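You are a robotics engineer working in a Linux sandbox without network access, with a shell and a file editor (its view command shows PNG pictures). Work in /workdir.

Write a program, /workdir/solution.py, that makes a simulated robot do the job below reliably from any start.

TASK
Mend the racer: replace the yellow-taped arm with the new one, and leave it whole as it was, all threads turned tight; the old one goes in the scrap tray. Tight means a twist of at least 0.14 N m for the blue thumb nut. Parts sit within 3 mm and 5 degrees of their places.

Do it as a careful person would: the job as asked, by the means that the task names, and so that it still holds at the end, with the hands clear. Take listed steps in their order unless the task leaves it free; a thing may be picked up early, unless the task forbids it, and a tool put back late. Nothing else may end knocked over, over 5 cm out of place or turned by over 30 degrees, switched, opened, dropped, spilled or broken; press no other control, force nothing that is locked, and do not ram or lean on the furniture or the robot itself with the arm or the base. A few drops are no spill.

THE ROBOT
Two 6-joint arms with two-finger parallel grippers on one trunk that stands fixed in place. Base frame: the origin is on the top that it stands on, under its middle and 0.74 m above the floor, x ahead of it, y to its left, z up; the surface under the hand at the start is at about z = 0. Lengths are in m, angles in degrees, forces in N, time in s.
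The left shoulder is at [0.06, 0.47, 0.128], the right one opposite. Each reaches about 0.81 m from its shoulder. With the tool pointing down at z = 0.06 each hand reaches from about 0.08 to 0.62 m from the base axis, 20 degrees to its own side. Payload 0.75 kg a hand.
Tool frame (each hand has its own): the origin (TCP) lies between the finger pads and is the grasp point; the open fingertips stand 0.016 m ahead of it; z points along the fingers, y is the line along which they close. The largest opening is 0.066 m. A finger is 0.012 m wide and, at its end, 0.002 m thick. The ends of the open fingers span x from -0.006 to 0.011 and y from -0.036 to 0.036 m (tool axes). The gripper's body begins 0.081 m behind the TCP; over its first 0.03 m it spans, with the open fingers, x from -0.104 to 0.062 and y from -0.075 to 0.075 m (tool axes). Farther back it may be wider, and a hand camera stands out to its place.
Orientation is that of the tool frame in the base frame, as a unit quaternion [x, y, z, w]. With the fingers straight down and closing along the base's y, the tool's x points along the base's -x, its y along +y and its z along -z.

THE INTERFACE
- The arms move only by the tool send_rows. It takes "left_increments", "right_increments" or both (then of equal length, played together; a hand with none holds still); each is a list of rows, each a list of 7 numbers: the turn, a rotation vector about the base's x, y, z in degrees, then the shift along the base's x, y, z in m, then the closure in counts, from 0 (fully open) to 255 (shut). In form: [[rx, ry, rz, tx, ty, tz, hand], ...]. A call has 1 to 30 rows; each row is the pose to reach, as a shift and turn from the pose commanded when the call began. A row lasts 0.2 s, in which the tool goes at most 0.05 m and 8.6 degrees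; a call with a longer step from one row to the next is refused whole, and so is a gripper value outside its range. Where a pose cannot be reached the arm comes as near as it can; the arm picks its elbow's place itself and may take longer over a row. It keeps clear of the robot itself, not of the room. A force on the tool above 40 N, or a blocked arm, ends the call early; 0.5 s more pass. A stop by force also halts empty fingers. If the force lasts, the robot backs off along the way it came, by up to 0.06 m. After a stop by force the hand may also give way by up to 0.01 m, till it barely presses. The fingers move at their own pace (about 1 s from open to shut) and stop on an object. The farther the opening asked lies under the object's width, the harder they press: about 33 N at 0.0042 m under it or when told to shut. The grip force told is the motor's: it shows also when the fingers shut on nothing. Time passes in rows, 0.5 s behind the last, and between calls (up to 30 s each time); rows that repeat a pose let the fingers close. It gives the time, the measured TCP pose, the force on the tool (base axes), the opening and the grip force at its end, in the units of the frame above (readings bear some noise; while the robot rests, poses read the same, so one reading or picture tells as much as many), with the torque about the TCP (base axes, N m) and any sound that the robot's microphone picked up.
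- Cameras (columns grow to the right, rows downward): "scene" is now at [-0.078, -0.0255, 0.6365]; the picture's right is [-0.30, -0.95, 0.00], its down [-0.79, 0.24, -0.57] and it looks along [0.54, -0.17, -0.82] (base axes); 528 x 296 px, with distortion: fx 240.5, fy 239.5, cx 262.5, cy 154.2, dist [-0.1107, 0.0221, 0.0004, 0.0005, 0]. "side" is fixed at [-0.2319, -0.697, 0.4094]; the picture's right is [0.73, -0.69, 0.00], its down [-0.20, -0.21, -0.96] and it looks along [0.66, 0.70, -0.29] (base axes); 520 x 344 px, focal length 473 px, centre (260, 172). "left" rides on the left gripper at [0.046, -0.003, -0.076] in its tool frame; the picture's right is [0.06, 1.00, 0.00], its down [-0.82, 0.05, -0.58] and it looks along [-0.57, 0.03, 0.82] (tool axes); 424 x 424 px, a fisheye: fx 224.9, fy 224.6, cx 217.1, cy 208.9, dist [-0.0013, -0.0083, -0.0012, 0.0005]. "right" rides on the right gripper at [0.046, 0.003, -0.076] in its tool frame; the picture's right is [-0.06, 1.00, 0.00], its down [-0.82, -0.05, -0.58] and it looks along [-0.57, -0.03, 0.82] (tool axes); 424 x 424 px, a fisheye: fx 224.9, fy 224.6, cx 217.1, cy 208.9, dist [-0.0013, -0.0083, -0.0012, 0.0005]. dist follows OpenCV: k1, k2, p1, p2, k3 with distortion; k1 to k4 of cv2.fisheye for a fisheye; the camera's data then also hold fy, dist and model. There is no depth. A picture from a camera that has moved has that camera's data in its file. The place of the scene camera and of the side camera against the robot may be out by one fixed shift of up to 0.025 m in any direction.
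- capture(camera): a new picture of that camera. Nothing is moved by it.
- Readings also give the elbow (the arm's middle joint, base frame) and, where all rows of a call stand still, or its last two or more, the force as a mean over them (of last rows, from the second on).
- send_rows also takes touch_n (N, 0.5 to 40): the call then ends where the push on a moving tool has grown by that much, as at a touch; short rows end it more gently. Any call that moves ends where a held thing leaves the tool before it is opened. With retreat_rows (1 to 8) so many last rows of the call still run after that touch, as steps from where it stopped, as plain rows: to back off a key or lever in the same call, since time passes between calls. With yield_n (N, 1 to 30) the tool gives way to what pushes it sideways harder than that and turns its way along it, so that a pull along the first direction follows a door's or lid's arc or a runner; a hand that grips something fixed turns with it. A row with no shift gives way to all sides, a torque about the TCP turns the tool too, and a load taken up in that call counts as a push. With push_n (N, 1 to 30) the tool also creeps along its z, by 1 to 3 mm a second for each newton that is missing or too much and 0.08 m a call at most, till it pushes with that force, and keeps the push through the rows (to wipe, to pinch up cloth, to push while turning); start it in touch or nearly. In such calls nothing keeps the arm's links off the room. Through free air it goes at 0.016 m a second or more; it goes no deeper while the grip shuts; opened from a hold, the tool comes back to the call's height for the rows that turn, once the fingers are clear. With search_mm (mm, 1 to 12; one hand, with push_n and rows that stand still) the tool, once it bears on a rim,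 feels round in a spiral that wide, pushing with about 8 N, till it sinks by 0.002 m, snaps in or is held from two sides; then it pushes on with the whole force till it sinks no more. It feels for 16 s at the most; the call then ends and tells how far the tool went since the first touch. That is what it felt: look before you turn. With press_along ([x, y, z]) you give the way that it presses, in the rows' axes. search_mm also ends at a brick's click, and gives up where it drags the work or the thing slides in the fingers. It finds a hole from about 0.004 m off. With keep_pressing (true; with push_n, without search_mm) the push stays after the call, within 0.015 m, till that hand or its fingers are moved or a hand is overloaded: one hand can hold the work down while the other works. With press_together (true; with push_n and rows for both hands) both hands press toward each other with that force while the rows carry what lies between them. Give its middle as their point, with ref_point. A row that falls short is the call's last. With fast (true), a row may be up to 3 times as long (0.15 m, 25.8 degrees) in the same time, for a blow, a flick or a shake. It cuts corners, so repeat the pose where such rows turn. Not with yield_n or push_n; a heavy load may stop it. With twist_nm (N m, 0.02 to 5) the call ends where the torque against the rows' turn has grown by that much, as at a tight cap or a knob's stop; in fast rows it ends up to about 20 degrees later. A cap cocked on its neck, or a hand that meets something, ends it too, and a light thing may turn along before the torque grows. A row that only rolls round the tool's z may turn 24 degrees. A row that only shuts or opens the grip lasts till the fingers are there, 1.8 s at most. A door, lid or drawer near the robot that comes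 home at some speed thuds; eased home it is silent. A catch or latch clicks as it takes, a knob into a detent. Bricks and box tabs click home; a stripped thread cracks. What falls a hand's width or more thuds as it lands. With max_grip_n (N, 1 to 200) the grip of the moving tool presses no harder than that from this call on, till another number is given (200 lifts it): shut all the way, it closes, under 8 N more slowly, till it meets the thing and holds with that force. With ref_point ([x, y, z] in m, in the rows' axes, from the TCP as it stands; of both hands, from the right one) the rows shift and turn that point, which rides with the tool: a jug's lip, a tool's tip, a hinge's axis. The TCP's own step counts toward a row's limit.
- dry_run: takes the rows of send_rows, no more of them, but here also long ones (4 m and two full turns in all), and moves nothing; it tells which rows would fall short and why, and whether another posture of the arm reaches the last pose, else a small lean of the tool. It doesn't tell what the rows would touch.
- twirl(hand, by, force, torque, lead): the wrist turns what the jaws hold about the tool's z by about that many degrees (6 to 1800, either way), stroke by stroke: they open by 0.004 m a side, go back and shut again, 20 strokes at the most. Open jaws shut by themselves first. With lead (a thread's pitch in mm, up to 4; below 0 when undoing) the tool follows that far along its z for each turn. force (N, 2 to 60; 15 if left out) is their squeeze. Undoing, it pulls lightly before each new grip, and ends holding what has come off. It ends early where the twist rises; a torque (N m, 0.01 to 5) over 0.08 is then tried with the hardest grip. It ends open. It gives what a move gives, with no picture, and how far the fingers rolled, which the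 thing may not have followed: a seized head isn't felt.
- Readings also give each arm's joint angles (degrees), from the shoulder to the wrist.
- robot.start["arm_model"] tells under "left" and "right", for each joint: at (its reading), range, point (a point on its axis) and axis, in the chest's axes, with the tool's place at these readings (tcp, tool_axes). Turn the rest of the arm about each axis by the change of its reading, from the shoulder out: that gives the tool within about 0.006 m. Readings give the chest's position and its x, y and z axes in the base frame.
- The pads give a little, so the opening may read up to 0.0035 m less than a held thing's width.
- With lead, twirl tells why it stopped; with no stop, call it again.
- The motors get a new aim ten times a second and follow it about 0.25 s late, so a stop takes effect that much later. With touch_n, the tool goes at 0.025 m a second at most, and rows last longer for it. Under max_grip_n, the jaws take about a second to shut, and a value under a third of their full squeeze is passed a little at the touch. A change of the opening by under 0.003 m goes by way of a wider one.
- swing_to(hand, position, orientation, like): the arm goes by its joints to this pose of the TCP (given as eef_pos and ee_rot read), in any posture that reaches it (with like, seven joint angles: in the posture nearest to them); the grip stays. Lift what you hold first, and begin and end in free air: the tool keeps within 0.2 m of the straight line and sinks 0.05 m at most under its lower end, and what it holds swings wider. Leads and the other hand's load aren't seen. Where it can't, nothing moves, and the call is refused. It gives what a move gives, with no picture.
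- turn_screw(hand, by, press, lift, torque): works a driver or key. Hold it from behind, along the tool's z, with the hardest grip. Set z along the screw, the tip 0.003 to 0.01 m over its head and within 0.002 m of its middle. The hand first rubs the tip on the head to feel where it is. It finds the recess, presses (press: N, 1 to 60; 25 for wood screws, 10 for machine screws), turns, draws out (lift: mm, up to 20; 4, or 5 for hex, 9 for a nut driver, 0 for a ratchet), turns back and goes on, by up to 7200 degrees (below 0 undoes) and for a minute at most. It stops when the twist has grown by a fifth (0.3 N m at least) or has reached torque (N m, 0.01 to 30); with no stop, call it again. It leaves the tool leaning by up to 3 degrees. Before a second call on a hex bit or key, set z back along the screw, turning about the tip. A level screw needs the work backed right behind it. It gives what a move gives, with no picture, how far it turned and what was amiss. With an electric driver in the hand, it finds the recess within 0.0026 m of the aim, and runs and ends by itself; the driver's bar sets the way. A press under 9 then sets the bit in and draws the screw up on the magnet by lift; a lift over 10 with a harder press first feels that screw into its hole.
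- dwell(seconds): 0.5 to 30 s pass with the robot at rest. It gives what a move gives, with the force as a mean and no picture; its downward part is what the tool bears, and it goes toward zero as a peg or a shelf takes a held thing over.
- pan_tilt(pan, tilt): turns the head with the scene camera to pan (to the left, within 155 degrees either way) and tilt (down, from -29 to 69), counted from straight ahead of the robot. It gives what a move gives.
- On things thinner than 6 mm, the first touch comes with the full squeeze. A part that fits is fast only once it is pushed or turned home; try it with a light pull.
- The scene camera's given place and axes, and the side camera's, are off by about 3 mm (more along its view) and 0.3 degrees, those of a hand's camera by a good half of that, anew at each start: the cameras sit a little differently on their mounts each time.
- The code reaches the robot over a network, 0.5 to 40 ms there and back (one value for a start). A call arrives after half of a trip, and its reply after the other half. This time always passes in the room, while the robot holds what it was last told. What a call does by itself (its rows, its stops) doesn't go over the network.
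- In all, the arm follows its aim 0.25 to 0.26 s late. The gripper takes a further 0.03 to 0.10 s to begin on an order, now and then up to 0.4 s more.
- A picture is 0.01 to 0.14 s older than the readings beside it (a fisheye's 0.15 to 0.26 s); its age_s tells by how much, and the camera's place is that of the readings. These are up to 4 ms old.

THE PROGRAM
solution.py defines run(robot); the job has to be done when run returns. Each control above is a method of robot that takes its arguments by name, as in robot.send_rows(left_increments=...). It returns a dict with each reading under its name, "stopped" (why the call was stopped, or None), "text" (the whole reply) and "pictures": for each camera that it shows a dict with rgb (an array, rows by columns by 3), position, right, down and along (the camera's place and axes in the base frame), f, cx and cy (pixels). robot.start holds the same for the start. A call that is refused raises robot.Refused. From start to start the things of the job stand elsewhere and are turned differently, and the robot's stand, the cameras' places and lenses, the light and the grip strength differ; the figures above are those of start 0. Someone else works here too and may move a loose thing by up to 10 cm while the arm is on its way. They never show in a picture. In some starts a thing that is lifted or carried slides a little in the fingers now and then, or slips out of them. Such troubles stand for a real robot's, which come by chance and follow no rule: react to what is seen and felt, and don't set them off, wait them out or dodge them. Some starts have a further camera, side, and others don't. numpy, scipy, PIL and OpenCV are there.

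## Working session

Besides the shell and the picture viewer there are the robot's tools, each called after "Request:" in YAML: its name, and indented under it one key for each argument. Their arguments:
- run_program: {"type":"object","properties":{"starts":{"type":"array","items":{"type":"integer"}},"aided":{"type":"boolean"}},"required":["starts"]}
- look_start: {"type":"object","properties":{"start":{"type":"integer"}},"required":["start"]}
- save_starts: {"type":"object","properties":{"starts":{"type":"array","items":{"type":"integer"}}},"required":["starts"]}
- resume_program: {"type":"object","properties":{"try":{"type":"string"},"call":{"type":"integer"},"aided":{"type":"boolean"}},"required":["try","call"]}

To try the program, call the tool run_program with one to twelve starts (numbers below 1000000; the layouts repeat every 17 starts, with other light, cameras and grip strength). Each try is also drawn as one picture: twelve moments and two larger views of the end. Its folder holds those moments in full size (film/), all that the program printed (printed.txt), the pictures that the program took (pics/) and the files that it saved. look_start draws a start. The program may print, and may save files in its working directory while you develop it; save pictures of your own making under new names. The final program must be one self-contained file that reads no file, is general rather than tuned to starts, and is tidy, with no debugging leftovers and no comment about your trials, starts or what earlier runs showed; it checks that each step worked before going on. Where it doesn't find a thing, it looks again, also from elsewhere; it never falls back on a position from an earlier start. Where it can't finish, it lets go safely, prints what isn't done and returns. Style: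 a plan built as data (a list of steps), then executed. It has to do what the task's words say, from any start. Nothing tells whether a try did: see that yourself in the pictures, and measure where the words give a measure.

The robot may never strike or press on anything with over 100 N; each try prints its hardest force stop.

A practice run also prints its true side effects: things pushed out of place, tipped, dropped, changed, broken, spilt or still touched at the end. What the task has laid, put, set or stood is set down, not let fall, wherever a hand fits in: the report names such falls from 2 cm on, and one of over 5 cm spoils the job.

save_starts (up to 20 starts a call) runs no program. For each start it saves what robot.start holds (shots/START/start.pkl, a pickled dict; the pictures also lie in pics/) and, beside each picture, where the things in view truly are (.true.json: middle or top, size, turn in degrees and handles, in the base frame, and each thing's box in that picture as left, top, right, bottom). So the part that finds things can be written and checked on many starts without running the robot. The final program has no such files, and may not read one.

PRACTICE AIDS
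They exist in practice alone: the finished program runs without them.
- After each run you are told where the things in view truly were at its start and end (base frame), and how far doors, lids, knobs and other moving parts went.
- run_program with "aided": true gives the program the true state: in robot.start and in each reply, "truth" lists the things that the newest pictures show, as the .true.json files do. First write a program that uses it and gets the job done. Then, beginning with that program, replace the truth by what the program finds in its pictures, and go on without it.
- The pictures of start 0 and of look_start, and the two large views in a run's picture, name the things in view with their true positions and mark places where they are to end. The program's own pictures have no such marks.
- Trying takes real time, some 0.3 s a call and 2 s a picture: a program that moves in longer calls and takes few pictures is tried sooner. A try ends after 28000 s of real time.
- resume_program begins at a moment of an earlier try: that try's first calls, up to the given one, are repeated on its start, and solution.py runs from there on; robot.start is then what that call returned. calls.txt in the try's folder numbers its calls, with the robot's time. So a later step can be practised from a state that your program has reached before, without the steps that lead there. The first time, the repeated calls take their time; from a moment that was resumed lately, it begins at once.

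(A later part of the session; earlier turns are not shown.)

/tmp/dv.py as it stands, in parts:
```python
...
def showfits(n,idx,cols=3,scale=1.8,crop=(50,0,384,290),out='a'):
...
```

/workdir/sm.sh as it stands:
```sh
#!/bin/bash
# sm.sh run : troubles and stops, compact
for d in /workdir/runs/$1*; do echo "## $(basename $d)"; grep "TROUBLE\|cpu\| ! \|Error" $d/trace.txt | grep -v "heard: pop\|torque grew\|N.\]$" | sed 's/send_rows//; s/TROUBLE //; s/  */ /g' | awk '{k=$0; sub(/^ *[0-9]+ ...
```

Request:
run_program:
  starts: [3006,3008,3010,3011,3013,3017]
  aided: true

```text
start 3006: the program ran to its end; ended at 1331 s after 725 calls; force stops 0; side effects: none; picture: runs/041_start3006/film.png
truly, at the start (base frame, m): arm middle [0.377, -0.022, 0.038], turned -45.0 degrees; arm middle [0.377, 0.072, 0.038], turned 45.0 degrees; arm middle [0.283, 0.072, 0.038], turned 135.0 degrees; arm middle [0.379, -0.156, 0.03], turned 95.0 degrees; silver clamp plate middle [0.33, 0.025, 0.041], turned -90.0 degrees; orange canopy middle [0.33, 0.025, 0.051], turned -90.0 degrees; yellow-taped arm middle [0.283, -0.022, 0.038], turned -135.0 degrees; scrap top [0.42, 0.23, 0.013], turned -90.0 degrees; racer body middle [0.334, 0.025, 0.034], turned -90.0 degrees; green repair board middle [0.33, 0.025, 0.014], turned -90.0 degrees; scrap tray middle [0.42, 0.23, 0.023], turned -90.0 degrees; racer leaflet middle [0.608, 0.079, 0.133], turned -89.0 degrees
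truly, at the end (base frame, m): arm middle [0.376, -0.022, 0.038], turned -46.0 degrees; arm middle [0.377, 0.073, 0.038], turned 45.0 degrees; arm middle [0.283, 0.074, 0.038], turned 135.0 degrees; arm middle [0.282, -0.022, 0.038], turned -134.0 degrees; silver clamp plate middle [0.33, 0.026, 0.041], turned -91.0 degrees; blue thumb nut middle [0.285, 0.026, 0.043], turned -164.0 degrees; blue thumb nut middle [0.373, 0.025, 0.043], turned 110.0 degrees; orange canopy middle [0.329, 0.026, 0.051], turned -91.0 degrees; yellow-taped arm middle [0.42, 0.231, 0.034], turned -90.0 degrees; scrap top [0.42, 0.231, 0.013], turned -90.0 degrees; landing pad middle [0.366, 0.52, 0.001], its own corners [[0.209, 0.687, 0.001], [0.205, 0.36, 0.001], [0.535, 0.362, 0.001], [0.425, 0.543, 0.001]], 88% lying open; scrap tray middle [0.42, 0.231, 0.023], turned -90.0 degrees
The racer is mended.

start 3008: the program ran to its end; ended at 1299 s after 732 calls; force stops 0; side effects: none; picture: runs/041_start3008/film.png
truly, at the start (base frame, m): arm middle [0.377, -0.022, 0.038], turned -45.0 degrees; arm middle [0.377, 0.072, 0.038], turned 45.0 degrees; arm middle [0.283, 0.072, 0.038], turned 135.0 degrees; arm middle [0.313, -0.186, 0.03], turned 146.0 degrees; silver clamp plate middle [0.33, 0.025, 0.041], turned -90.0 degrees; orange canopy middle [0.33, 0.025, 0.051], turned -90.0 degrees; yellow-taped arm middle [0.283, -0.022, 0.038], turned -135.0 degrees; scrap top [0.42, 0.23, 0.013], turned -90.0 degrees; scrap tray middle [0.42, 0.23, 0.023], turned -90.0 degrees; racer body middle [0.334, 0.025, 0.034], turned -90.0 degrees; green repair board middle [0.33, 0.025, 0.014], turned -90.0 degrees; racer leaflet middle [0.605, 0.085, 0.133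], turned -90.0 degrees; landing pad middle [0.366, 0.52, 0.001], its own corners [[0.209, 0.687, 0.001], [0.205, 0.36, 0.001], [0.535, 0.362, 0.001], [0.425, 0.543, 0.001]], 88% lying open
truly, at the end (base frame, m): arm middle [0.376, -0.023, 0.038], turned -47.0 degrees; arm middle [0.377, 0.073, 0.038], turned 45.0 degrees; arm middle [0.283, 0.073, 0.038], turned 135.0 degrees; arm middle [0.282, -0.021, 0.038], turned -136.0 degrees; silver clamp plate middle [0.33, 0.026, 0.041], turned -91.0 degrees; blue thumb nut middle [0.286, 0.026, 0.043], turned -160.0 degrees; blue thumb nut middle [0.374, 0.025, 0.043], turned 177.0 degrees; orange canopy middle [0.33, 0.026, 0.051], turned -91.0 degrees; yellow-taped arm middle [0.421, 0.23, 0.034], turned -90.0 degrees; scrap top [0.42, 0.231, 0.013], turned -90.0 degrees; landing pad middle [0.366, 0.52, 0.001], its own corners [[0.209, 0.687, 0.001], [0.205, 0.36, 0.001], [0.535, 0.362, 0.001], [0.425, 0.543, 0.001]], 88% lying open; scrap tray middle [0.42, 0.231, 0.023], turned -90.0 degrees; racer body middle [0.334, 0.026, 0.034], turned -91.0 degrees
The racer is mended.

start 3010: the program ran to its end; ended at 1160 s after 674 calls; force stops 0; side effects: none; picture: runs/041_start3010/film.png
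truly, at the start (base frame, m): arm middle [0.377, -0.172, 0.038], turned -45.0 degrees; arm middle [0.377, -0.077, 0.038], turned 45.0 degrees; arm middle [0.283, -0.078, 0.038], turned 135.0 degrees; arm middle [0.397, -0.298, 0.038], turned -72.0 degrees; silver clamp plate middle [0.33, -0.125, 0.041], turned -90.0 degrees; orange canopy middle [0.33, -0.125, 0.051], turned -90.0 degrees; yellow-taped arm middle [0.283, -0.172, 0.038], turned -135.0 degrees; scrap top [0.42, 0.08, 0.013], turned -90.0 degrees; scrap tray middle [0.42, 0.08, 0.023], turned -90.0 degrees; racer body middle [0.334, -0.125, 0.034], turned -90.0 degrees; green repair board middle [0.33, -0.125, 0.014], turned -90.0 degrees; racer leaflet middle [0.607, -0.209, 0.133], turned -93.0 degrees; landing pad middle [0.366, 0.37, 0.001], its own corners [[0.208, 0.537, 0.001], [0.205, 0.21, 0.001], [0.535, 0.212, 0.001], [0.425, 0.393, 0.001]], 88% lying open; blue wire reel middle [0.699, -0.485, 0.377], turned 90.0 degrees
truly, at the end (base frame, m): arm middle [0.378, -0.172, 0.038], turned -44.0 degrees; arm middle [0.378, -0.077, 0.038], turned 45.0 degrees; arm middle [0.283, -0.077, 0.038], turned 134.0 degrees; arm middle [0.282, -0.171, 0.038], turned -136.0 degrees; silver clamp plate middle [0.33, -0.124, 0.041], turned -91.0 degrees; orange canopy middle [0.33, -0.125, 0.051], turned -90.0 degrees; yellow-taped arm middle [0.421, 0.069, 0.034], turned -97.0 degrees; scrap top [0.42, 0.08, 0.013], turned -90.0 degrees; landing pad middle [0.366, 0.37, 0.001], its own corners [[0.208, 0.537, 0.001], [0.205, 0.21, 0.001], [0.535, 0.212, 0.001], [0.425, 0.393, 0.001]], 88% lying open; racer body middle [0.334, -0.125, 0.034], turned -91.0 degrees; green repair board middle [0.33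, -0.125, 0.014], turned -90.0 degrees; scrap tray middle [0.42, 0.08, 0.023], turned -90.0 degrees
The racer is mended.

start 3011: the program ran to its end; ended at 1356 s after 769 calls; force stops 0; side effects: none; picture: runs/041_start3011/film.png
truly, at the start (base frame, m): arm middle [0.377, -0.122, 0.038], turned -45.0 degrees; arm middle [0.377, -0.028, 0.038], turned 45.0 degrees; arm middle [0.283, -0.028, 0.038], turned 135.0 degrees; arm middle [0.423, -0.27, 0.038], turned 55.0 degrees; silver clamp plate middle [0.33, -0.075, 0.041], turned -90.0 degrees; orange canopy middle [0.33, -0.075, 0.051], turned -90.0 degrees; yellow-taped arm middle [0.283, -0.122, 0.038], turned -135.0 degrees; scrap top [0.42, 0.13, 0.013], turned -90.0 degrees; scrap tray middle [0.42, 0.13, 0.023], turned -90.0 degrees; racer body middle [0.334, -0.075, 0.034], turned -90.0 degrees; green repair board middle [0.33, -0.075, 0.014], turned -90.0 degrees; racer leaflet middle [0.602, -0.066, 0.133], turned -89.0 degrees; blue wire reel middle [0.699, -0.435, 0.377], turned 90.0 degrees; landing pad middle [0.366, 0.42, 0.001], its own corners [[0.209, 0.587, 0.001], [0.205, 0.26, 0.001], [0.535, 0.262, 0.001], [0.425, 0.443, 0.001]], 88% lying open; white wire reel middle [0.699, -0.525, 0.377], turned 90.0 degrees; grey wire reel middle [0.699, 0.315, 0.377], turned 90.0 degrees
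truly, at the end (base frame, m): arm middle [0.377, -0.122, 0.038], turned -44.0 degrees; arm middle [0.377, -0.028, 0.038], turned 45.0 degrees; arm middle [0.282, -0.027, 0.038], turned 134.0 degrees; arm middle [0.282, -0.122, 0.038], turned -135.0 degrees; silver clamp plate middle [0.329, -0.075, 0.041], turned -91.0 degrees; blue thumb nut middle [0.285, -0.075, 0.043], turned 106.0 degrees; blue thumb nut middle [0.373, -0.076, 0.043], turned -169.0 degrees; orange canopy middle [0.329, -0.075, 0.051], turned -90.0 degrees; yellow-taped arm middle [0.416, 0.116, 0.034], turned -93.0 degrees; scrap top [0.42, 0.13, 0.013], turned -90.0 degrees; landing pad middle [0.366, 0.42, 0.001], its own corners [[0.209, 0.587, 0.001], [0.205, 0.26, 0.001], [0.535, 0.262, 0.001], [0.425, 0.443, 0.001]], 88% lying open; scrap tray middle [0.42, 0.13, 0.023], turned -90.0 degrees; racer body middle [0.333, -0.075, 0.034], turned -91.0 degrees; green repair board middle [0.33, -0.075, 0.014], turned -90.0 degrees
The racer is mended.

start 3013: the program ran to its end; ended at 1455 s after 793 calls; force stops 0; side effects: none; picture: runs/041_start3013/film.png
truly, at the start (base frame, m): arm middle [0.377, -0.072, 0.038], turned -45.0 degrees; arm middle [0.377, 0.022, 0.038], turned 45.0 degrees; arm middle [0.283, 0.022, 0.038], turned 135.0 degrees; arm middle [0.405, -0.2, 0.038], turned -109.0 degrees; silver clamp plate middle [0.33, -0.025, 0.041], turned -90.0 degrees; orange canopy middle [0.33, -0.025, 0.051], turned -90.0 degrees; yellow-taped arm middle [0.283, -0.072, 0.038], turned -135.0 degrees; scrap top [0.42, 0.18, 0.013], turned -90.0 degrees; scrap tray middle [0.42, 0.18, 0.023], turned -90.0 degrees; racer body middle [0.334, -0.025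, 0.034], turned -90.0 degrees; green repair board middle [0.33, -0.025, 0.014], turned -90.0 degrees; racer leaflet middle [0.595, -0.026, 0.133], turned -92.0 degrees; landing pad middle [0.366, 0.47, 0.001], its own corners [[0.209, 0.637, 0.001], [0.205, 0.31, 0.001], [0.535, 0.312, 0.001], [0.425, 0.493, 0.001]], 88% lying open
truly, at the end (base frame, m): arm middle [0.376, -0.073, 0.038], turned -45.0 degrees; arm middle [0.377, 0.022, 0.038], turned 45.0 degrees; arm middle [0.282, 0.023, 0.038], turned 134.0 degrees; arm middle [0.282, -0.072, 0.038], turned -135.0 degrees; silver clamp plate middle [0.329, -0.025, 0.041], turned -91.0 degrees; blue thumb nut middle [0.285, -0.025, 0.043], turned 142.0 degrees; blue thumb nut middle [0.373, -0.026, 0.043], turned 122.0 degrees; orange canopy middle [0.329, -0.025, 0.051], turned -91.0 degrees; yellow-taped arm middle [0.422, 0.178, 0.034], turned -102.0 degrees; scrap top [0.42, 0.18, 0.013], turned -90.0 degrees; landing pad middle [0.366, 0.47, 0.001], its own corners [[0.209, 0.637, 0.001], [0.205, 0.31, 0.001], [0.535, 0.312, 0.001], [0.425, 0.493, 0.001]], 88% lying open; scrap tray middle [0.42, 0.18, 0.023], turned -90.0 degrees; racer body middle [0.334, -0.025, 0.034], turned -91.0 degrees
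The racer is mended.

start 3017: the program ran to its end; ended at 1710 s after 880 calls; force stops 0; side effects: none; picture: runs/041_start3017/film.png
truly, at the start (base frame, m): arm middle [0.377, -0.222, 0.038], turned -45.0 degrees; arm middle [0.377, -0.127, 0.038], turned 45.0 degrees; arm middle [0.283, -0.128, 0.038], turned 135.0 degrees; arm middle [0.467, -0.494, 0.016], turned -122.0 degrees; silver clamp plate middle [0.33, -0.175, 0.041], turned -90.0 degrees; orange canopy middle [0.33, -0.175, 0.051], turned -90.0 degrees; yellow-taped arm middle [0.283, -0.222, 0.038], turned -135.0 degrees; scrap top [0.42, 0.03, 0.013], turned -90.0 degrees; landing pad middle [0.366, 0.32, 0.001], its own corners [[0.208, 0.487, 0.001], [0.205, 0.16, 0.001], [0.535, 0.162, 0.001], [0.425, 0.343, 0.001]], 88% lying open; brown wire reel middle [0.699, 0.385, 0.377], turned 90.0 degrees; racer body middle [0.334, -0.175, 0.034], turned -90.0 degrees; green repair board middle [0.33, -0.175, 0.014], turned -90.0 degrees; orange wire reel middle [0.699, 0.305, 0.377], turned 90.0 degrees; racer leaflet middle [0.588, -0.165, 0.133], turned -89.0 degrees; blue wire reel middle [0.699, -0.535, 0.377], turned 90.0 degrees; grey wire reel middle [0.699, 0.215, 0.377], turned 90.0 degrees
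truly, at the end (base frame, m): arm middle [0.378, -0.222, 0.038], turned -44.0 degrees; arm middle [0.378, -0.128, 0.038], turned 45.0 degrees; arm middle [0.283, -0.127, 0.038], turned 134.0 degrees; arm middle [0.282, -0.221, 0.038], turned -136.0 degrees; silver clamp plate middle [0.33, -0.174, 0.041], turned -91.0 degrees; blue thumb nut middle [0.286, -0.175, 0.043], turned -168.0 degrees; blue thumb nut middle [0.374, -0.175, 0.043], turned -174.0 degrees; orange canopy middle [0.33, -0.175, 0.051], turned -91.0 degrees; yellow-taped arm middle [0.424, 0.026, 0.034], turned -103.0 degrees; scrap top [0.42, 0.03, 0.013], turned -90.0 degrees; landing pad middle [0.366, 0.32, 0.001], its own corners [[0.208, 0.487, 0.001], [0.205, 0.16, 0.001], [0.535, 0.162, 0.001], [0.425, 0.343, 0.001]], 88% lying open; racer body middle [0.334, -0.175, 0.034], turned -91.0 degrees; green repair board middle [0.33, -0.175, 0.014], turned -90.0 degrees
The racer is mended.
```

```bash
cd /workdir && ./sm.sh 041 && python3 tn.py 041
```

```text
## 041_start3006
713 ! ['heard: snap']
725 cpu 92
## 041_start3008
718 ! ['heard: snap']
732 cpu 87
## 041_start3010
661 ! ['heard: snap']
674 cpu 69
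## 041_start3011
756 ! ['heard: snap']
769 cpu 87
## 041_start3013
778 ! ['heard: snap']
793 cpu 111
## 041_start3017
292 put in the new arm: the racer is not seen well enough x2
423 put in the new arm: the new arm does not go onto its place
868 ! ['heard: snap']
880 cpu 217
041_start3006 front [1912, 2156, 2251] rear [1912, 2264, 2280]
041_start3008 front [1918, 2111, 2266] rear [1917, 2271, 2276]
041_start3010 front [1913, 2127, 2246] rear [1918, 2266, 2285]
041_start3011 front [1915, 2112, 2270] rear [1914, 2258, 2274]
041_start3013 front [1918, 2130, 2270] rear [1864, 2247, 2253]
041_start3017 front [1912, 2128, 2268] rear [1921, 2254, 2276]
```

```bash
cd /workdir && cat seg.sh; W=170 ./seg.sh 041_start3017 255 450 'send_rows|swing' | head -150
```

```text
#!/bin/bash
# seg.sh run from to [exclude]
awk -v a=$2 -v b=$3 '$1+0>=a && $1+0<=b' /workdir/runs/$1/trace.txt | grep -v "  x \[\| body ${4:+\\|$4}" | sed 's/-0\. /0 /g; s/  */ /g; s/\[ /[/g; s/\. / /g' | awk '{k=$0; sub(/^ *[0-9]+ [0-9.]+ /,"",k); if(k!=p) print; p=k}' | cut -c1-${W:-140}
 256 511.7 new arm 0.85/185 by [-0.5 -0.1 0 ] [-0.2 -0.4 0 ] err [0 0.8 1.6] y-0 t94/93
 261 519.9 new arm 0.82/187 by [-0.4 0.3 0.2] [-0.4 0 0.4] err [0.2 0.8 2.2] y0 t94/93
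 266 532.9 new arm 0.80/178 by [-0.3 0.2 -0.4] [0.2 -0.4 -0.3] err [0.8 -0.4 -0.9] y0 t93/92
 271 540.9 new arm 0.78/156 by [-0.3 0.2 -0.8] [-2 -0.7 -0.1] err [1.2 -1.2 -1 ] y-1 t95/93
 271 540.9 take new arm left True 27.4 [296 36 32 -35 -35 -85.] [273 33 51 -66 15 142.] t0
 276 566.2 spot racer 0
 276 566.2 cal [0.3, 0.3, 0.27, 0.27] 0.30/136 at [326.9 -184.3 9.3 -6.5 -0.3 2.5] by [-0.9 -12 9.2] [-6.5 -0.3 1.9]
 279 576.5 spot racer 0
 279 576.5 cal [0.47, 0.47, 0.64, 0.64] 0.47/236 at [334.8 -184.7 -4 -2.1 -0.5 0.8] by [7 -12.4 -4.1] [-2.1 -0.4 0.3]
 283 585.7 spot racer 0
 283 585.7 cal [0.17, 0.17, 0.19, 0.19] 0.17/94 at [328.1 -178.6 3 0.3 3 -1.5] by [0.4 -6.2 2.9] [0.3 3.1 -2.1]
 287 597.6 spot racer 0
 287 597.6 cal [0.28, 0.28, 0.31, 0.31] 0.28/149 at [326.1 -181.6 7.8 -8.6 3.9 -2.3] by [-1.7 -9.2 7.7] [-8.6 3.9 -2.9]
 290 607.3 spot racer 0
 290 607.3 cal [0.16, 0.16, 0.13, 0.13] 0.16/76 at [328.4 -178.1 -3 -3.1 -0.5 -1 ] by [0.6 -5.8 -3.1] [-3.1 -0.5 -1.6]
 292 614.9 spot racer 0
 292 614.9 cal [0.39, 0.39, 0.62, 0.62] 0.39/157 at [334.5 -192.2 3.1 -7.3 -1.2 1.2] by [6.7 -19.8 3.1] [-7.3 -1.2 0.6]
 292 614.9 TROUBLE put in the new arm: the racer is not seen well enough
 292 614.9 take new arm left True 27.4 [298 39 29 -19 35 88.] [277 35 54 -19 -54 -7.] t13
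 294 628.5 spot racer 0
 294 628.5 cal [0.38, 0.38, 0.58, 0.58] 0.38/172 at [331.8 -193.5 2 -8.7 -1.2 1.8] by [4.1 -21.1 1.9] [-8.6 -1.2 1.2]
 297 638.7 spot racer 0
 297 638.7 cal [0.37, 0.37, 0.35, 0.35] 0.37/196 at [333.7 -181.1 -0.3 -1.9 0.9 0.2] by [5.9 -8.7 -0.3] [-1.8 0.9 -0.4]
 301 647.9 spot racer 0
 301 647.9 cal [0.19, 0.19, 0.17, 0.17] 0.19/115 at [324.6 -174.4 8.3 3.6 1.3 -0.5] by [-3.2 -2 8.2] [3.6 1.3 -1.1]
 305 660.3 spot racer 0
 305 660.3 cal [0.29, 0.29, 0.32, 0.32] 0.29/163 at [324.6 -178 9.6 -6 1.4 -0.2] by [-3.2 -5.7 9.6] [-5.9 1.4 -0.8]
 308 670.7 spot racer 0
 308 670.7 cal [0.15, 0.15, 0.13, 0.13] 0.15/75 at [326.9 -178.4 -2.9 -2.7 1.9 -1.3] by [-0.8 -6 -2.9] [-2.7 1.9 -1.9]
 310 678.5 spot racer 0
 310 678.5 cal [0.4, 0.4, 0.38, 0.38] 0.40/160 at [334 -191.2 3.8 -7.1 -0.5 0.9] by [6.3 -18.8 3.7] [-7.1 -0.5 0.3]
 310 678.5 TROUBLE put in the new arm: the racer is not seen well enough
 310 678.5 take new arm left True 27.4 [298 39 29 -19 35 88.] [273 27 54 -4 -58 20.] t13
 312 691.4 spot racer 0
 312 691.4 cal [0.31, 0.31, 0.27, 0.27] 0.31/144 at [327.6 -184.5 9.1 -5.7 -0.3 2.3] by [-0.2 -12.2 9.1] [-5.7 -0.3 1.7]
 315 701.6 spot racer 0
 315 701.6 cal [0.86, 0.86, 0.64, 0.64] 0.86/430 at [334.5 -185.1 -4.6 0.1 -2.6 2.7] by [6.7 -12.7 -4.7] [0.2 -2.6 2.1]
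 319 710.4 cal [0.86] 0.86/564 at [321.7 -186.6 5.3 -1.5 -0.3 2.8] by [-2.1 -1.1 5.3] [-1.5 -0.4 -0.6]
 323 721.4 cal [0.89] 0.89/493 at [311.6 -183.6 0.5 0 0.3 -0.6] by [0.1 -0.4 0.7] [0 0.3 -0.1]
 326 729.7 cal [0.89] 0.89/442 at [311.6 -184.9 -0.4 -0.6 -0.2 -0.8] by [0 -0.6 0 ] [-0.6 -0.1 0.1]
 328 736.6 cal [0.86] 0.86/355 at [311.4 -183 -0.8 0.1 0.2 -0.8] by [0.4 0.3 -0.2] [0.1 0.2 0.1]
 333 748.0 new arm 0.88/135 by [-2.4 0.5 0.7] [2.9 0.8 0.3] err [-1.2 -0.6 0.7] y-0 t92/93
 335 750.6 new arm 0.86/141 by [0.2 -0.1 -0.2] [0.6 0.1 0.2] err [-1.1 -0.5 0.7] y-0 t91/93
 342 762.5 new arm 0.86/149 by [0.9 -0.9 -1.5] [0.5 -1.4 0.6] err [-2 -1 0.9] y0 t91/93
 346 774.2 new arm 0.77/127 by [0.5 0.2 -0.2] [-0.1 0 0 ] err [-1.1 0.3 0.1] y0 t13/13
 352 784.1 new arm 0.86/134 by [-0.7 -0.8 0.9] [-0.3 -0.4 0.1] err [-1.7 -1 0.3] y0 t13/13
 352 784.1 take new arm right False 27.4 [282 21 57 6 19 -66.] [253 -253 54 29 20 -107.] t0
 358 801.4 new arm 0.69/127 by [3.3 -1 -1.3] [0 -0.7 -0.5] err [-0.7 0 -1 ] y0 t13/13
 360 804.0 new arm 0.75/157 by [-0.6 -0.1 0 ] [-0.4 1.5 -0.5] err [-0.7 0 -0.6] y0 t14/13
 366 814.2 new arm 0.71/168 by [0 -0.4 0.3] [0.2 -0.3 -0.2] err [-0.3 0.4 -1 ] y0 t14/13
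 366 814.2 hold 0.71/161 by [-0.1 1.4 -0.9] [1.8 -0.1 -0.6] err [-0.7 0.8 -3.8] y-0 t12/13
 370 828.2 new arm 0.69/129 by [-0.3 -0.2 -0.2] [-0.7 -0.2 0.4] err [0 -0.4 -0.1] y-0 t1/1
 370 828.2 hold 0.69/129 by [-0.3 -0.3 -0.2] [-0.7 -0.1 0.3] err [0 -0.5 -0.1] y-0 t1/1
 370 828.2 miss [[-2.3, -1.2, 19.3], [-2.2, -1.3, 19.2]] f [0.0, 0.0, -2.1]
 370 828.2 beside [-5 -3.33] askew 0.2
 372 833.5 new arm 0.65/125 by [0 -0.1 -0.1] [-0.1 -0.1 0 ] err [-0.6 -0.3 0.1] y0 t0/1
 372 833.5 hold 0.66/127 by [0 -0.1 -0.1] [-0.1 0 0 ] err [-0.6 -0.3 0.2] y0 t0/1
 372 833.5 miss [[0.3, -0.3, 10.3], [0.3, -0.3, 10.3]] f [-0.5, 0.0, -1.3]
 372 833.5 beside [-0.93 -1.21] askew 0.0
 374 838.0 new arm 0.69/128 by [-0.1 0.1 0 ] [0 0 0.1] err [-0.1 -0.5 -0.3] y1 t0/1
 374 838.0 hold 0.69/133 by [-0.1 0.1 0 ] [0 0.1 0.1] err [-0.1 -0.5 -0.3] y1 t0/1
 374 838.0 miss [[1.1, 0.2, 11.2], [1.0, 0.3, 11.2]] f [1.5, 0.5, -2.4]
 374 838.0 beside [-0.32 -0.78] askew 0.1
 376 842.4 new arm 0.67/128 by [0 0 -0.1] [0.1 0.1 -0.1] err [-0.9 -0.4 0.1] y0 t0/1
 376 842.4 hold 0.67/130 by [0 0 -0.1] [0 0.1 0 ] err [-0.9 -0.3 0.1] y1 t0/1
 376 842.4 miss [[1.3, 0.3, 11.6], [1.2, 0.4, 11.5]] f [0.7, 0.3, -1.2]
 376 842.4 beside [-0.19 -0.76] askew 0.2
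 378 847.4 new arm 0.68/128 by [-0.1 0 0 ] [0 0.1 0 ] err [-0.7 -0.2 -0.7] y-0 t0/1
 378 847.4 hold 0.68/127 by [-0.1 0 -0.1] [0 0.1 0 ] err [-0.7 -0.2 -0.7] y0 t0/1
 378 847.4 miss [[2.4, 0.7, 11.1], [2.4, 0.7, 11.0]] f [0.6, -0.1, -2.1]
 378 847.4 beside [1.03 -0.34] askew 0.0
 380 852.3 new arm 0.67/128 by [-0.1 0.2 0 ] [0 0 0.1] err [-0.3 -0.5 -0.6] y0 t0/1
 380 852.3 hold 0.67/129 by [-0.1 0.2 0 ] [0.1 0 0.1] err [-0.3 -0.5 -0.6] y-0 t0/1
 380 852.3 miss [[0.7, 1.5, 11.0], [0.7, 1.5, 11.0]] f [-0.4, 1.5, -1.2]
 380 852.3 beside [-0.7 0.45] askew 0.0
 382 857.1 new arm 0.67/123 by [0.1 -0.1 0 ] [-0.1 0 0 ] err [-0.7 -0.4 0.1] y-0 t0/1
 382 857.1 hold 0.68/129 by [0.1 -0.2 0 ] [0 0.1 -0.1] err [-0.7 -0.4 0 ] y-0 t0/1
 382 857.1 miss [[1.4, 1.5, 11.7], [1.3, 1.6, 11.6]] f [-1.1, -0.6, -1.4]
 382 857.1 beside [-0.13 0.44] askew 0.0
 384 861.8 new arm 0.66/128 by [-0.1 0 0 ] [0 0.1 0 ] err [-0.5 -0.1 -0.2] y-0 t0/1
 384 861.8 hold 0.65/128 by [-0.1 0 -0.1] [0 0.1 0 ] err [-0.5 -0.1 -0.2] y-0 t0/1
 384 861.8 miss [[1.6, 0.6, 7.9], [1.5, 0.7, 8.0]] f [1.1, 0.9, -1.7]
 384 861.8 beside [0.74 0.07] askew 0.1
 386 866.2 new arm 0.65/123 by [-0.1 0.1 0 ] [0 0 0.1] err [-0.7 -0.1 0 ] y0 t0/1
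 386 866.2 hold 0.65/124 by [0 0.1 0 ] [0 0 0.1] err [-0.7 -0.1 0 ] y0 t0/1
 386 866.2 miss [[1.3, 0.8, 8.2], [1.3, 0.8, 8.2]] f [0.1, 0.5, -0.5]
 386 866.2 beside [0.49 0.13] askew 0.0
 388 870.9 new arm 0.68/134 by [1.1 2.1 5.3] [3.1 -1 -0.2] err [-0.6 0.4 0.3] y0 t2/3
 388 870.9 hold 0.68/133 by [1.1 2.2 5.4] [3.3 -0.9 -0.3] err [-0.6 0.4 0.3] y0 t2/3
 388 870.9 miss [[-0.7, 0.6, 4.4], [-0.7, 0.6, 4.0]] f [0.2, 0.6, 0.1]
 390 876.3 new arm 0.73/139 by [0 0.1 0.1] [0.1 0 0 ] err [-0.5 -0.3 0 ] y0 t0/1
 390 876.3 hold 0.73/141 by [0 0.1 0 ] [0.1 -0.1 0 ] err [-0.5 -0.3 0 ] y0 t0/1
 390 876.3 miss [[-0.6, -0.3, 19.7], [-0.6, -0.3, 19.6]] f [-0.5, -0.7, -1.1]
 390 876.3 beside [-3.33 -2.41] askew 0.0
 392 880.9 new arm 0.67/131 by [0 0 -0.] [0 0 -0.1] err [-0.8 0.2 0.1] y0 t1/1
 392 880.9 hold 0.67/131 by [0.1 -0.1 0 ] [0 0.1 -0.1] err [-0.8 0.2 0.1] y0 t1/1
 392 880.9 miss [[-0.9, -0.9, 7.0], [-0.9, -0.9, 7.1]] f [1.0, 0.4, -1.2]
 392 880.9 beside [-1.55 -1.43] askew 0.0
 394 885.8 new arm 0.67/130 by [0 0 -0.] [-0.1 0 0.1] err [-0.9 -0.4 0.1] y-0 t0/1
 394 885.8 hold 0.67/131 by [0 0 -0.] [-0.1 0 0.1] err [-0.9 -0.4 0.1] y-0 t0/1
 394 885.8 miss [[1.3, 0.3, 9.3], [1.2, 0.4, 9.3]] f [-0.4, -1.1, -1.9]
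 394 885.8 beside [0.19 -0.47] askew 0.1
 396 890.4 new arm 0.68/130 by [0 0 -0.] [0.1 0.1 0 ] err [0.1 0.3 -0.3] y0 t1/1
 396 890.4 hold 0.68/130 by [0 0 -0.] [0.1 0.1 -0.1] err [0.1 0.3 -0.3] y0 t1/1
 396 890.4 miss [[1.5, 0.7, 9.9], [1.3, 0.9, 9.9]] f [-0.1, -0.3, -0.6]
 396 890.4 beside [0.27 -0.07] askew 0.3
 398 895.8 new arm 0.68/135 by [0.8 1.5 3.6] [2.2 -0.8 -0.2] err [0.1 -0.1 -0.7] y-0 t2/3
 398 895.8 hold 0.70/141 by [0.8 1.5 3.7] [2.3 -0.7 -0.2] err [0.1 -0.1 -0.6] y-0 t2/3
 398 895.8 miss [[0.4, 0.4, 4.3], [0.2, 0.6, 4.0]] f [1.9, 0.0, 0.3]
 400 901.0 new arm 0.74/141 by [0 0.1 0 ] [0 -0.1 0.1] err [0 -0.1 -0.7] y0 t1/1
 400 901.0 hold 0.73/141 by [0 0.1 0 ] [0 0 0.] err [0 -0.1 -0.7] y-0 t1/1
 400 901.0 miss [[0.8, -0.3, 20.0], [0.8, -0.3, 19.9]] f [0.3, -0.7, 0.1]
 400 901.0 beside [-1.9 -2.48] askew 0.0
 402 906.2 new arm 0.69/136 by [0 -0.1 0 ] [0 0.1 -0.1] err [0.3 0.1 -0.4] y0 t0/1
 402 906.2 hold 0.69/138 by [0 -0.1 0 ] [0 0.1 -0.1] err [0.3 0.1 -0.4] y0 t0/1
 402 906.2 miss [[0.0, -0.2, 6.6], [0.0, -0.2, 6.6]] f [-0.8, -0.1, -1.0]
 402 906.2 beside [-0.48 -0.58] askew 0.0
 404 911.2 new arm 0.67/133 by [0 0 -0.] [0 0 0.] err [0.2 -0.3 -0.2] y0 t0/1
 404 911.2 hold 0.68/135 by [0 0 -0.] [0 0.1 0 ] err [0.2 -0.3 -0.3] y0 t0/1
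 404 911.2 miss [[2.3, 0.2, 8.0], [2.2, 0.3, 8.0]] f [-0.3, 0.1, -1.1]
 404 911.2 beside [1.48 -0.42] askew 0.2
 406 915.8 new arm 0.69/137 by [0 0 -0.] [-0.1 -0.1 0.1] err [-0.3 0 -0.2] y0 t0/1
 406 915.8 hold 0.69/136 by [0 0 -0.] [-0.1 -0.1 0.1] err [-0.3 0 -0.2] y0 t0/1
 406 915.8 miss [[0.7, 0.5, 7.7], [0.6, 0.6, 7.7]] f [-1.2, -1.5, -0.9]
 406 915.8 beside [-0.06 -0.04] askew 0.1
 408 920.8 new arm 0.72/142 by [0.9 2.1 4.7] [2.8 -1.1 0 ] err [0 0.2 -0.7] y0 t2/3
 408 920.8 hold 0.73/147 by [0.9 2.2 4.8] [3 -1 -0.1] err [0 0.2 -0.8] y0 t3/3
 408 920.8 miss [[0.1, 2.0, 5.7], [-0.0, 2.1, 5.2]] f [-0.3, -0.4, 0.1]
 413 935.5 new arm 0.98/238 by [0.3 0.3 0.2] [0.5 -0.2 -0.2] err [1.7 4.5 1.9] y-0 t13/13
 418 944.6 new arm 0.85/172 by [-0.2 0 2.7] [0.3 0.6 -0.4] err [1.5 4.2 2.1] y-0 t13/13
 423 954.6 arm 1 0.75/78 by [-0.1 -0.3 0 ] [0 0 0.4] err [-0.6 -0.1 -1.3] y0 t0/0
 423 954.6 sits arm 1 [-0.27 -0.1 -0.04 -0.01 -0.04 0.4 ]
 423 954.6 arm 2 1.00/31 by [0.1 -0.2 0 ] [0 0 0.3] err [0.3 -0.4 -1.1] y0 t0/0
 423 954.6 sits arm 2 [-0.17 0.09 0.05 0.02 0.02 0.26]
 423 954.6 arm 3 0.84/120 by [0.1 0.1 -0.1] [0 -0.1 0 ] err [0 0.4 -1.3] y-0 t0/0
 423 954.6 sits arm 3 [-0.01 0.19 -0.11 0.07 -0.01 0.03]
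 423 954.6 TROUBLE put in the new arm: the new arm does not go onto its place
 423 954.6 take new arm right False 27.4 [397 -447 59 4 11 -112.] [253 -252 55 19 13 -109.] t0
 427 963.5 new arm 0.81/151 by [-0.4 -0.1 -0.1] [-0.2 0.1 0.1] err [0.3 1.9 2.1] y-0 t13/13
 429 966.1 new arm 0.87/199 by [0.3 0.2 -0.1] [0 -0.4 0.1] err [0.3 2 1.7] y-0 t13/13
 434 974.3 new arm 0.83/204 by [0.1 -0.1 -0.4] [-0.2 -0.5 0.2] err [1.1 1.2 1 ] y-1 t13/13
 438 984.4 new arm 0.82/161 by [-0.3 -0.3 -0.4] [-0.5 0.2 0.1] err [0 -0.2 -0.6] y-0 t1/0
 438 984.4 miss [[-0.3, 0.2, 17.2], [-0.2, 0.2, 17.3]] f [0.9, 0.7, -1.6]
 438 984.4 beside [-2.47 -1.78] askew 0.0
 440 987.0 new arm 0.75/152 by [0 0.1 0.1] [0.1 0 0 ] err [-0.3 -0.1 -0.5] y-1 t0/1
 440 987.0 miss [[0.7, 1.2, 9.8], [0.7, 1.2, 9.7]] f [1.3, 0.3, -1.8]
 440 987.0 beside [-0.33 0.27] askew 0.1
 442 989.2 new arm 0.76/155 by [0 0 -0.] [0 0 -0.] err [0.2 0.6 -1.1] y-0 t0/1
 442 989.2 miss [[1.1, 1.1, 10.5], [1.1, 1.1, 10.4]] f [1.2, 1.1, -0.8]
 442 989.2 beside [-0.08 0.09] askew 0.0
```

```bash
cd /workdir && cat dv.py | head -60; python3 -c "
import dv
dv.showfits('041_start3017',['276','279','283','292'],2,1.4,None)"
```

```text
from devh import read
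import pickle,glob,sys,cv2,numpy as np
from mont import mont
def run(n): return sorted(glob.glob(f'/workdir/runs/{n:03d}_*'))[0]
def shots(n,cam=None):
    return [e for e in read(run(n)+'/log.pkl') if e['kind']=='shot' and (cam is None or e['cam']==cam)]
def show(n,idx,cols=3,scale=1.5,crop=None,out='a'):
    S=shots(n); ims=[]
    for i in idx:
        im=np.ascontiguousarray(S[i]['pic']['rgb'][...,::-1])
        if crop: im=im[crop[1]:crop[3],crop[0]:crop[2]]
        im=cv2.resize(im,None,fx=scale,fy=scale,interpolation=cv2.INTER_CUBIC)
        cv2.putText(im,f"{i} {S[i]['tag']}",(4,16),0,0.55,(255,0,255),1); ims.append(im)
    mont(ims,f'/workdir/v/{out}.png',cols,1)
from geo import *
np.set_printoptions(precision=2,suppress=True,linewidth=180)
def Tread(o,h='right'):
    T=shift(*np.array(o[h+'_eef_pos'])*1000);T[:3,:3]=Rotation.from_quat(o[h+'_ee_rot']).as_matrix();return T
def Tcam(p):
    T=shift(*np.array(p['position'])*1000);T[:3,:3]=Rotation.from_matrix(np.c_[p['right'],p['down'],p['along']]).as_matrix();return T
def starts():
    import os
    return {int(k):pickle.load(open(f'/workdir/shots/{k}/start.pkl','rb')) for k in sorted(os.listdir('/workdir/shots'),key=int)}
def draw(rgb,lns,scale=3,crop=(0,0,424,424),name=''):
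    im=cv2.resize(np.ascontiguousarray(np.clip(rgb,0,255).astype(np.uint8)[...,::-1]),None,fx=scale,fy=scale,interpolation=cv2.INTER_CUBIC)
    for ln in lns:
        for k,uv in enumerate(ln['uv']):
            good='sc' not in ln or ln['sc'][k]>.2
            cv2.circle(im,tuple(np.round(((uv+.5)*scale-.5)*8).astype(int)),7,(0,255,255) if good else (255,0,255),-1,cv2.LINE_AA,3)
    im=im[int(crop[1]*scale):int(crop[3]*scale),int(crop[0]*scale):int(crop[2]*scale)].copy()
    cv2.putText(im,name,(4,16),0,0.55,(255,0,255),1)
    return im
def showfits(n,idx,cols=3,scale=1.8,crop=(50,0,384,290),out='a'):
    d=run(n) if isinstance(n,int) else sorted(glob.glob(f'/workdir/runs/*{n}'))[-1]
    S=[e for e in read(d+'/log.pkl') if e['kind']=='shot']; F=read(d+'/fits.pkl'); ims=[]
    for i in idx:
        if isinstance(i,str): i=[k for k,s in enumerate(S) if int(s['tag'][1:])>=int(i)][0]
        i%=len(S); f=[x for x in F if x['idx']==i]
        ims.append(draw(S[i]['pic']['rgb'],f[-3:],scale,crop if S[i]['cam']!='scene' else (0,0,528,296),f"{i} {S[i]['tag']} "+' '.join(f"{x['share']:.2f}/{x['count']:.0f}" for x in f[-3:])))
    mont(ims,f'/workdir/v/{out}.png',cols,1)Traceback (most recent call last):
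  File "<string>", line 3, in <module>
    dv.showfits('041_start3017',['276','279','283','292'],2,1.4,None)
    ~~~~~~~~~~~^^^^^^^^^^^^^^^^^^^^^^^^^^^^^^^^^^^^^^^^^^^^^^^^^^^^^^
  File "/workdir/dv.py", line 39, in showfits
    ims.append(draw(S[i]['pic']['rgb'],f[-3:],scale,crop if S[i]['cam']!='scene' else (0,0,528,296),f"{i} {S[i]['tag']} "+' '.join(f"{x['share']:.2f}/{x['count']:.0f}" for x in f[-3:])))
               ~~~~^^^^^^^^^^^^^^^^^^^^^^^^^^^^^^^^^^^^^^^^^^^^^^^^^^^^^^^^^^^^^^^^^^^^^^^^^^^^^^^^^^^^^^^^^^^^^^^^^^^^^^^^^^^^^^^^^^^^^^^^^^^^^^^^^^^^^^^^^^^^^^^^^^^^^^^^^^^^^^^^^^^^^^
  File "/workdir/dv.py", line 30, in draw
    im=im[int(crop[1]*scale):int(crop[3]*scale),int(crop[0]*scale):int(crop[2]*scale)].copy()
              ~~~~^^^
TypeError: 'NoneType' object is not subscriptable
```

View /workdir/v/a.png

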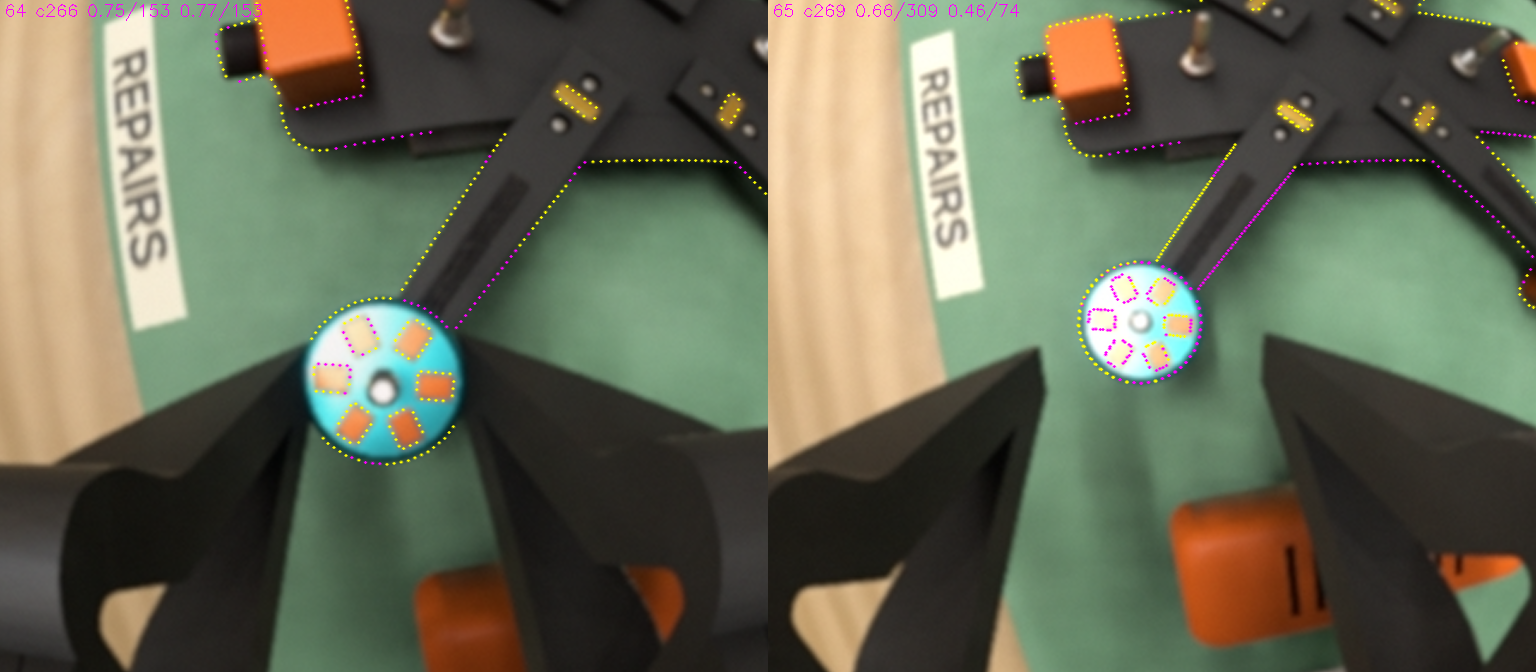

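```bash
cd /workdir && python3 -c "
import dv
dv.showfits('041_start3017',['276','279','283','386','406','442'],3,1.2,(0,0,424,424))"
```

```text
(no output)
```

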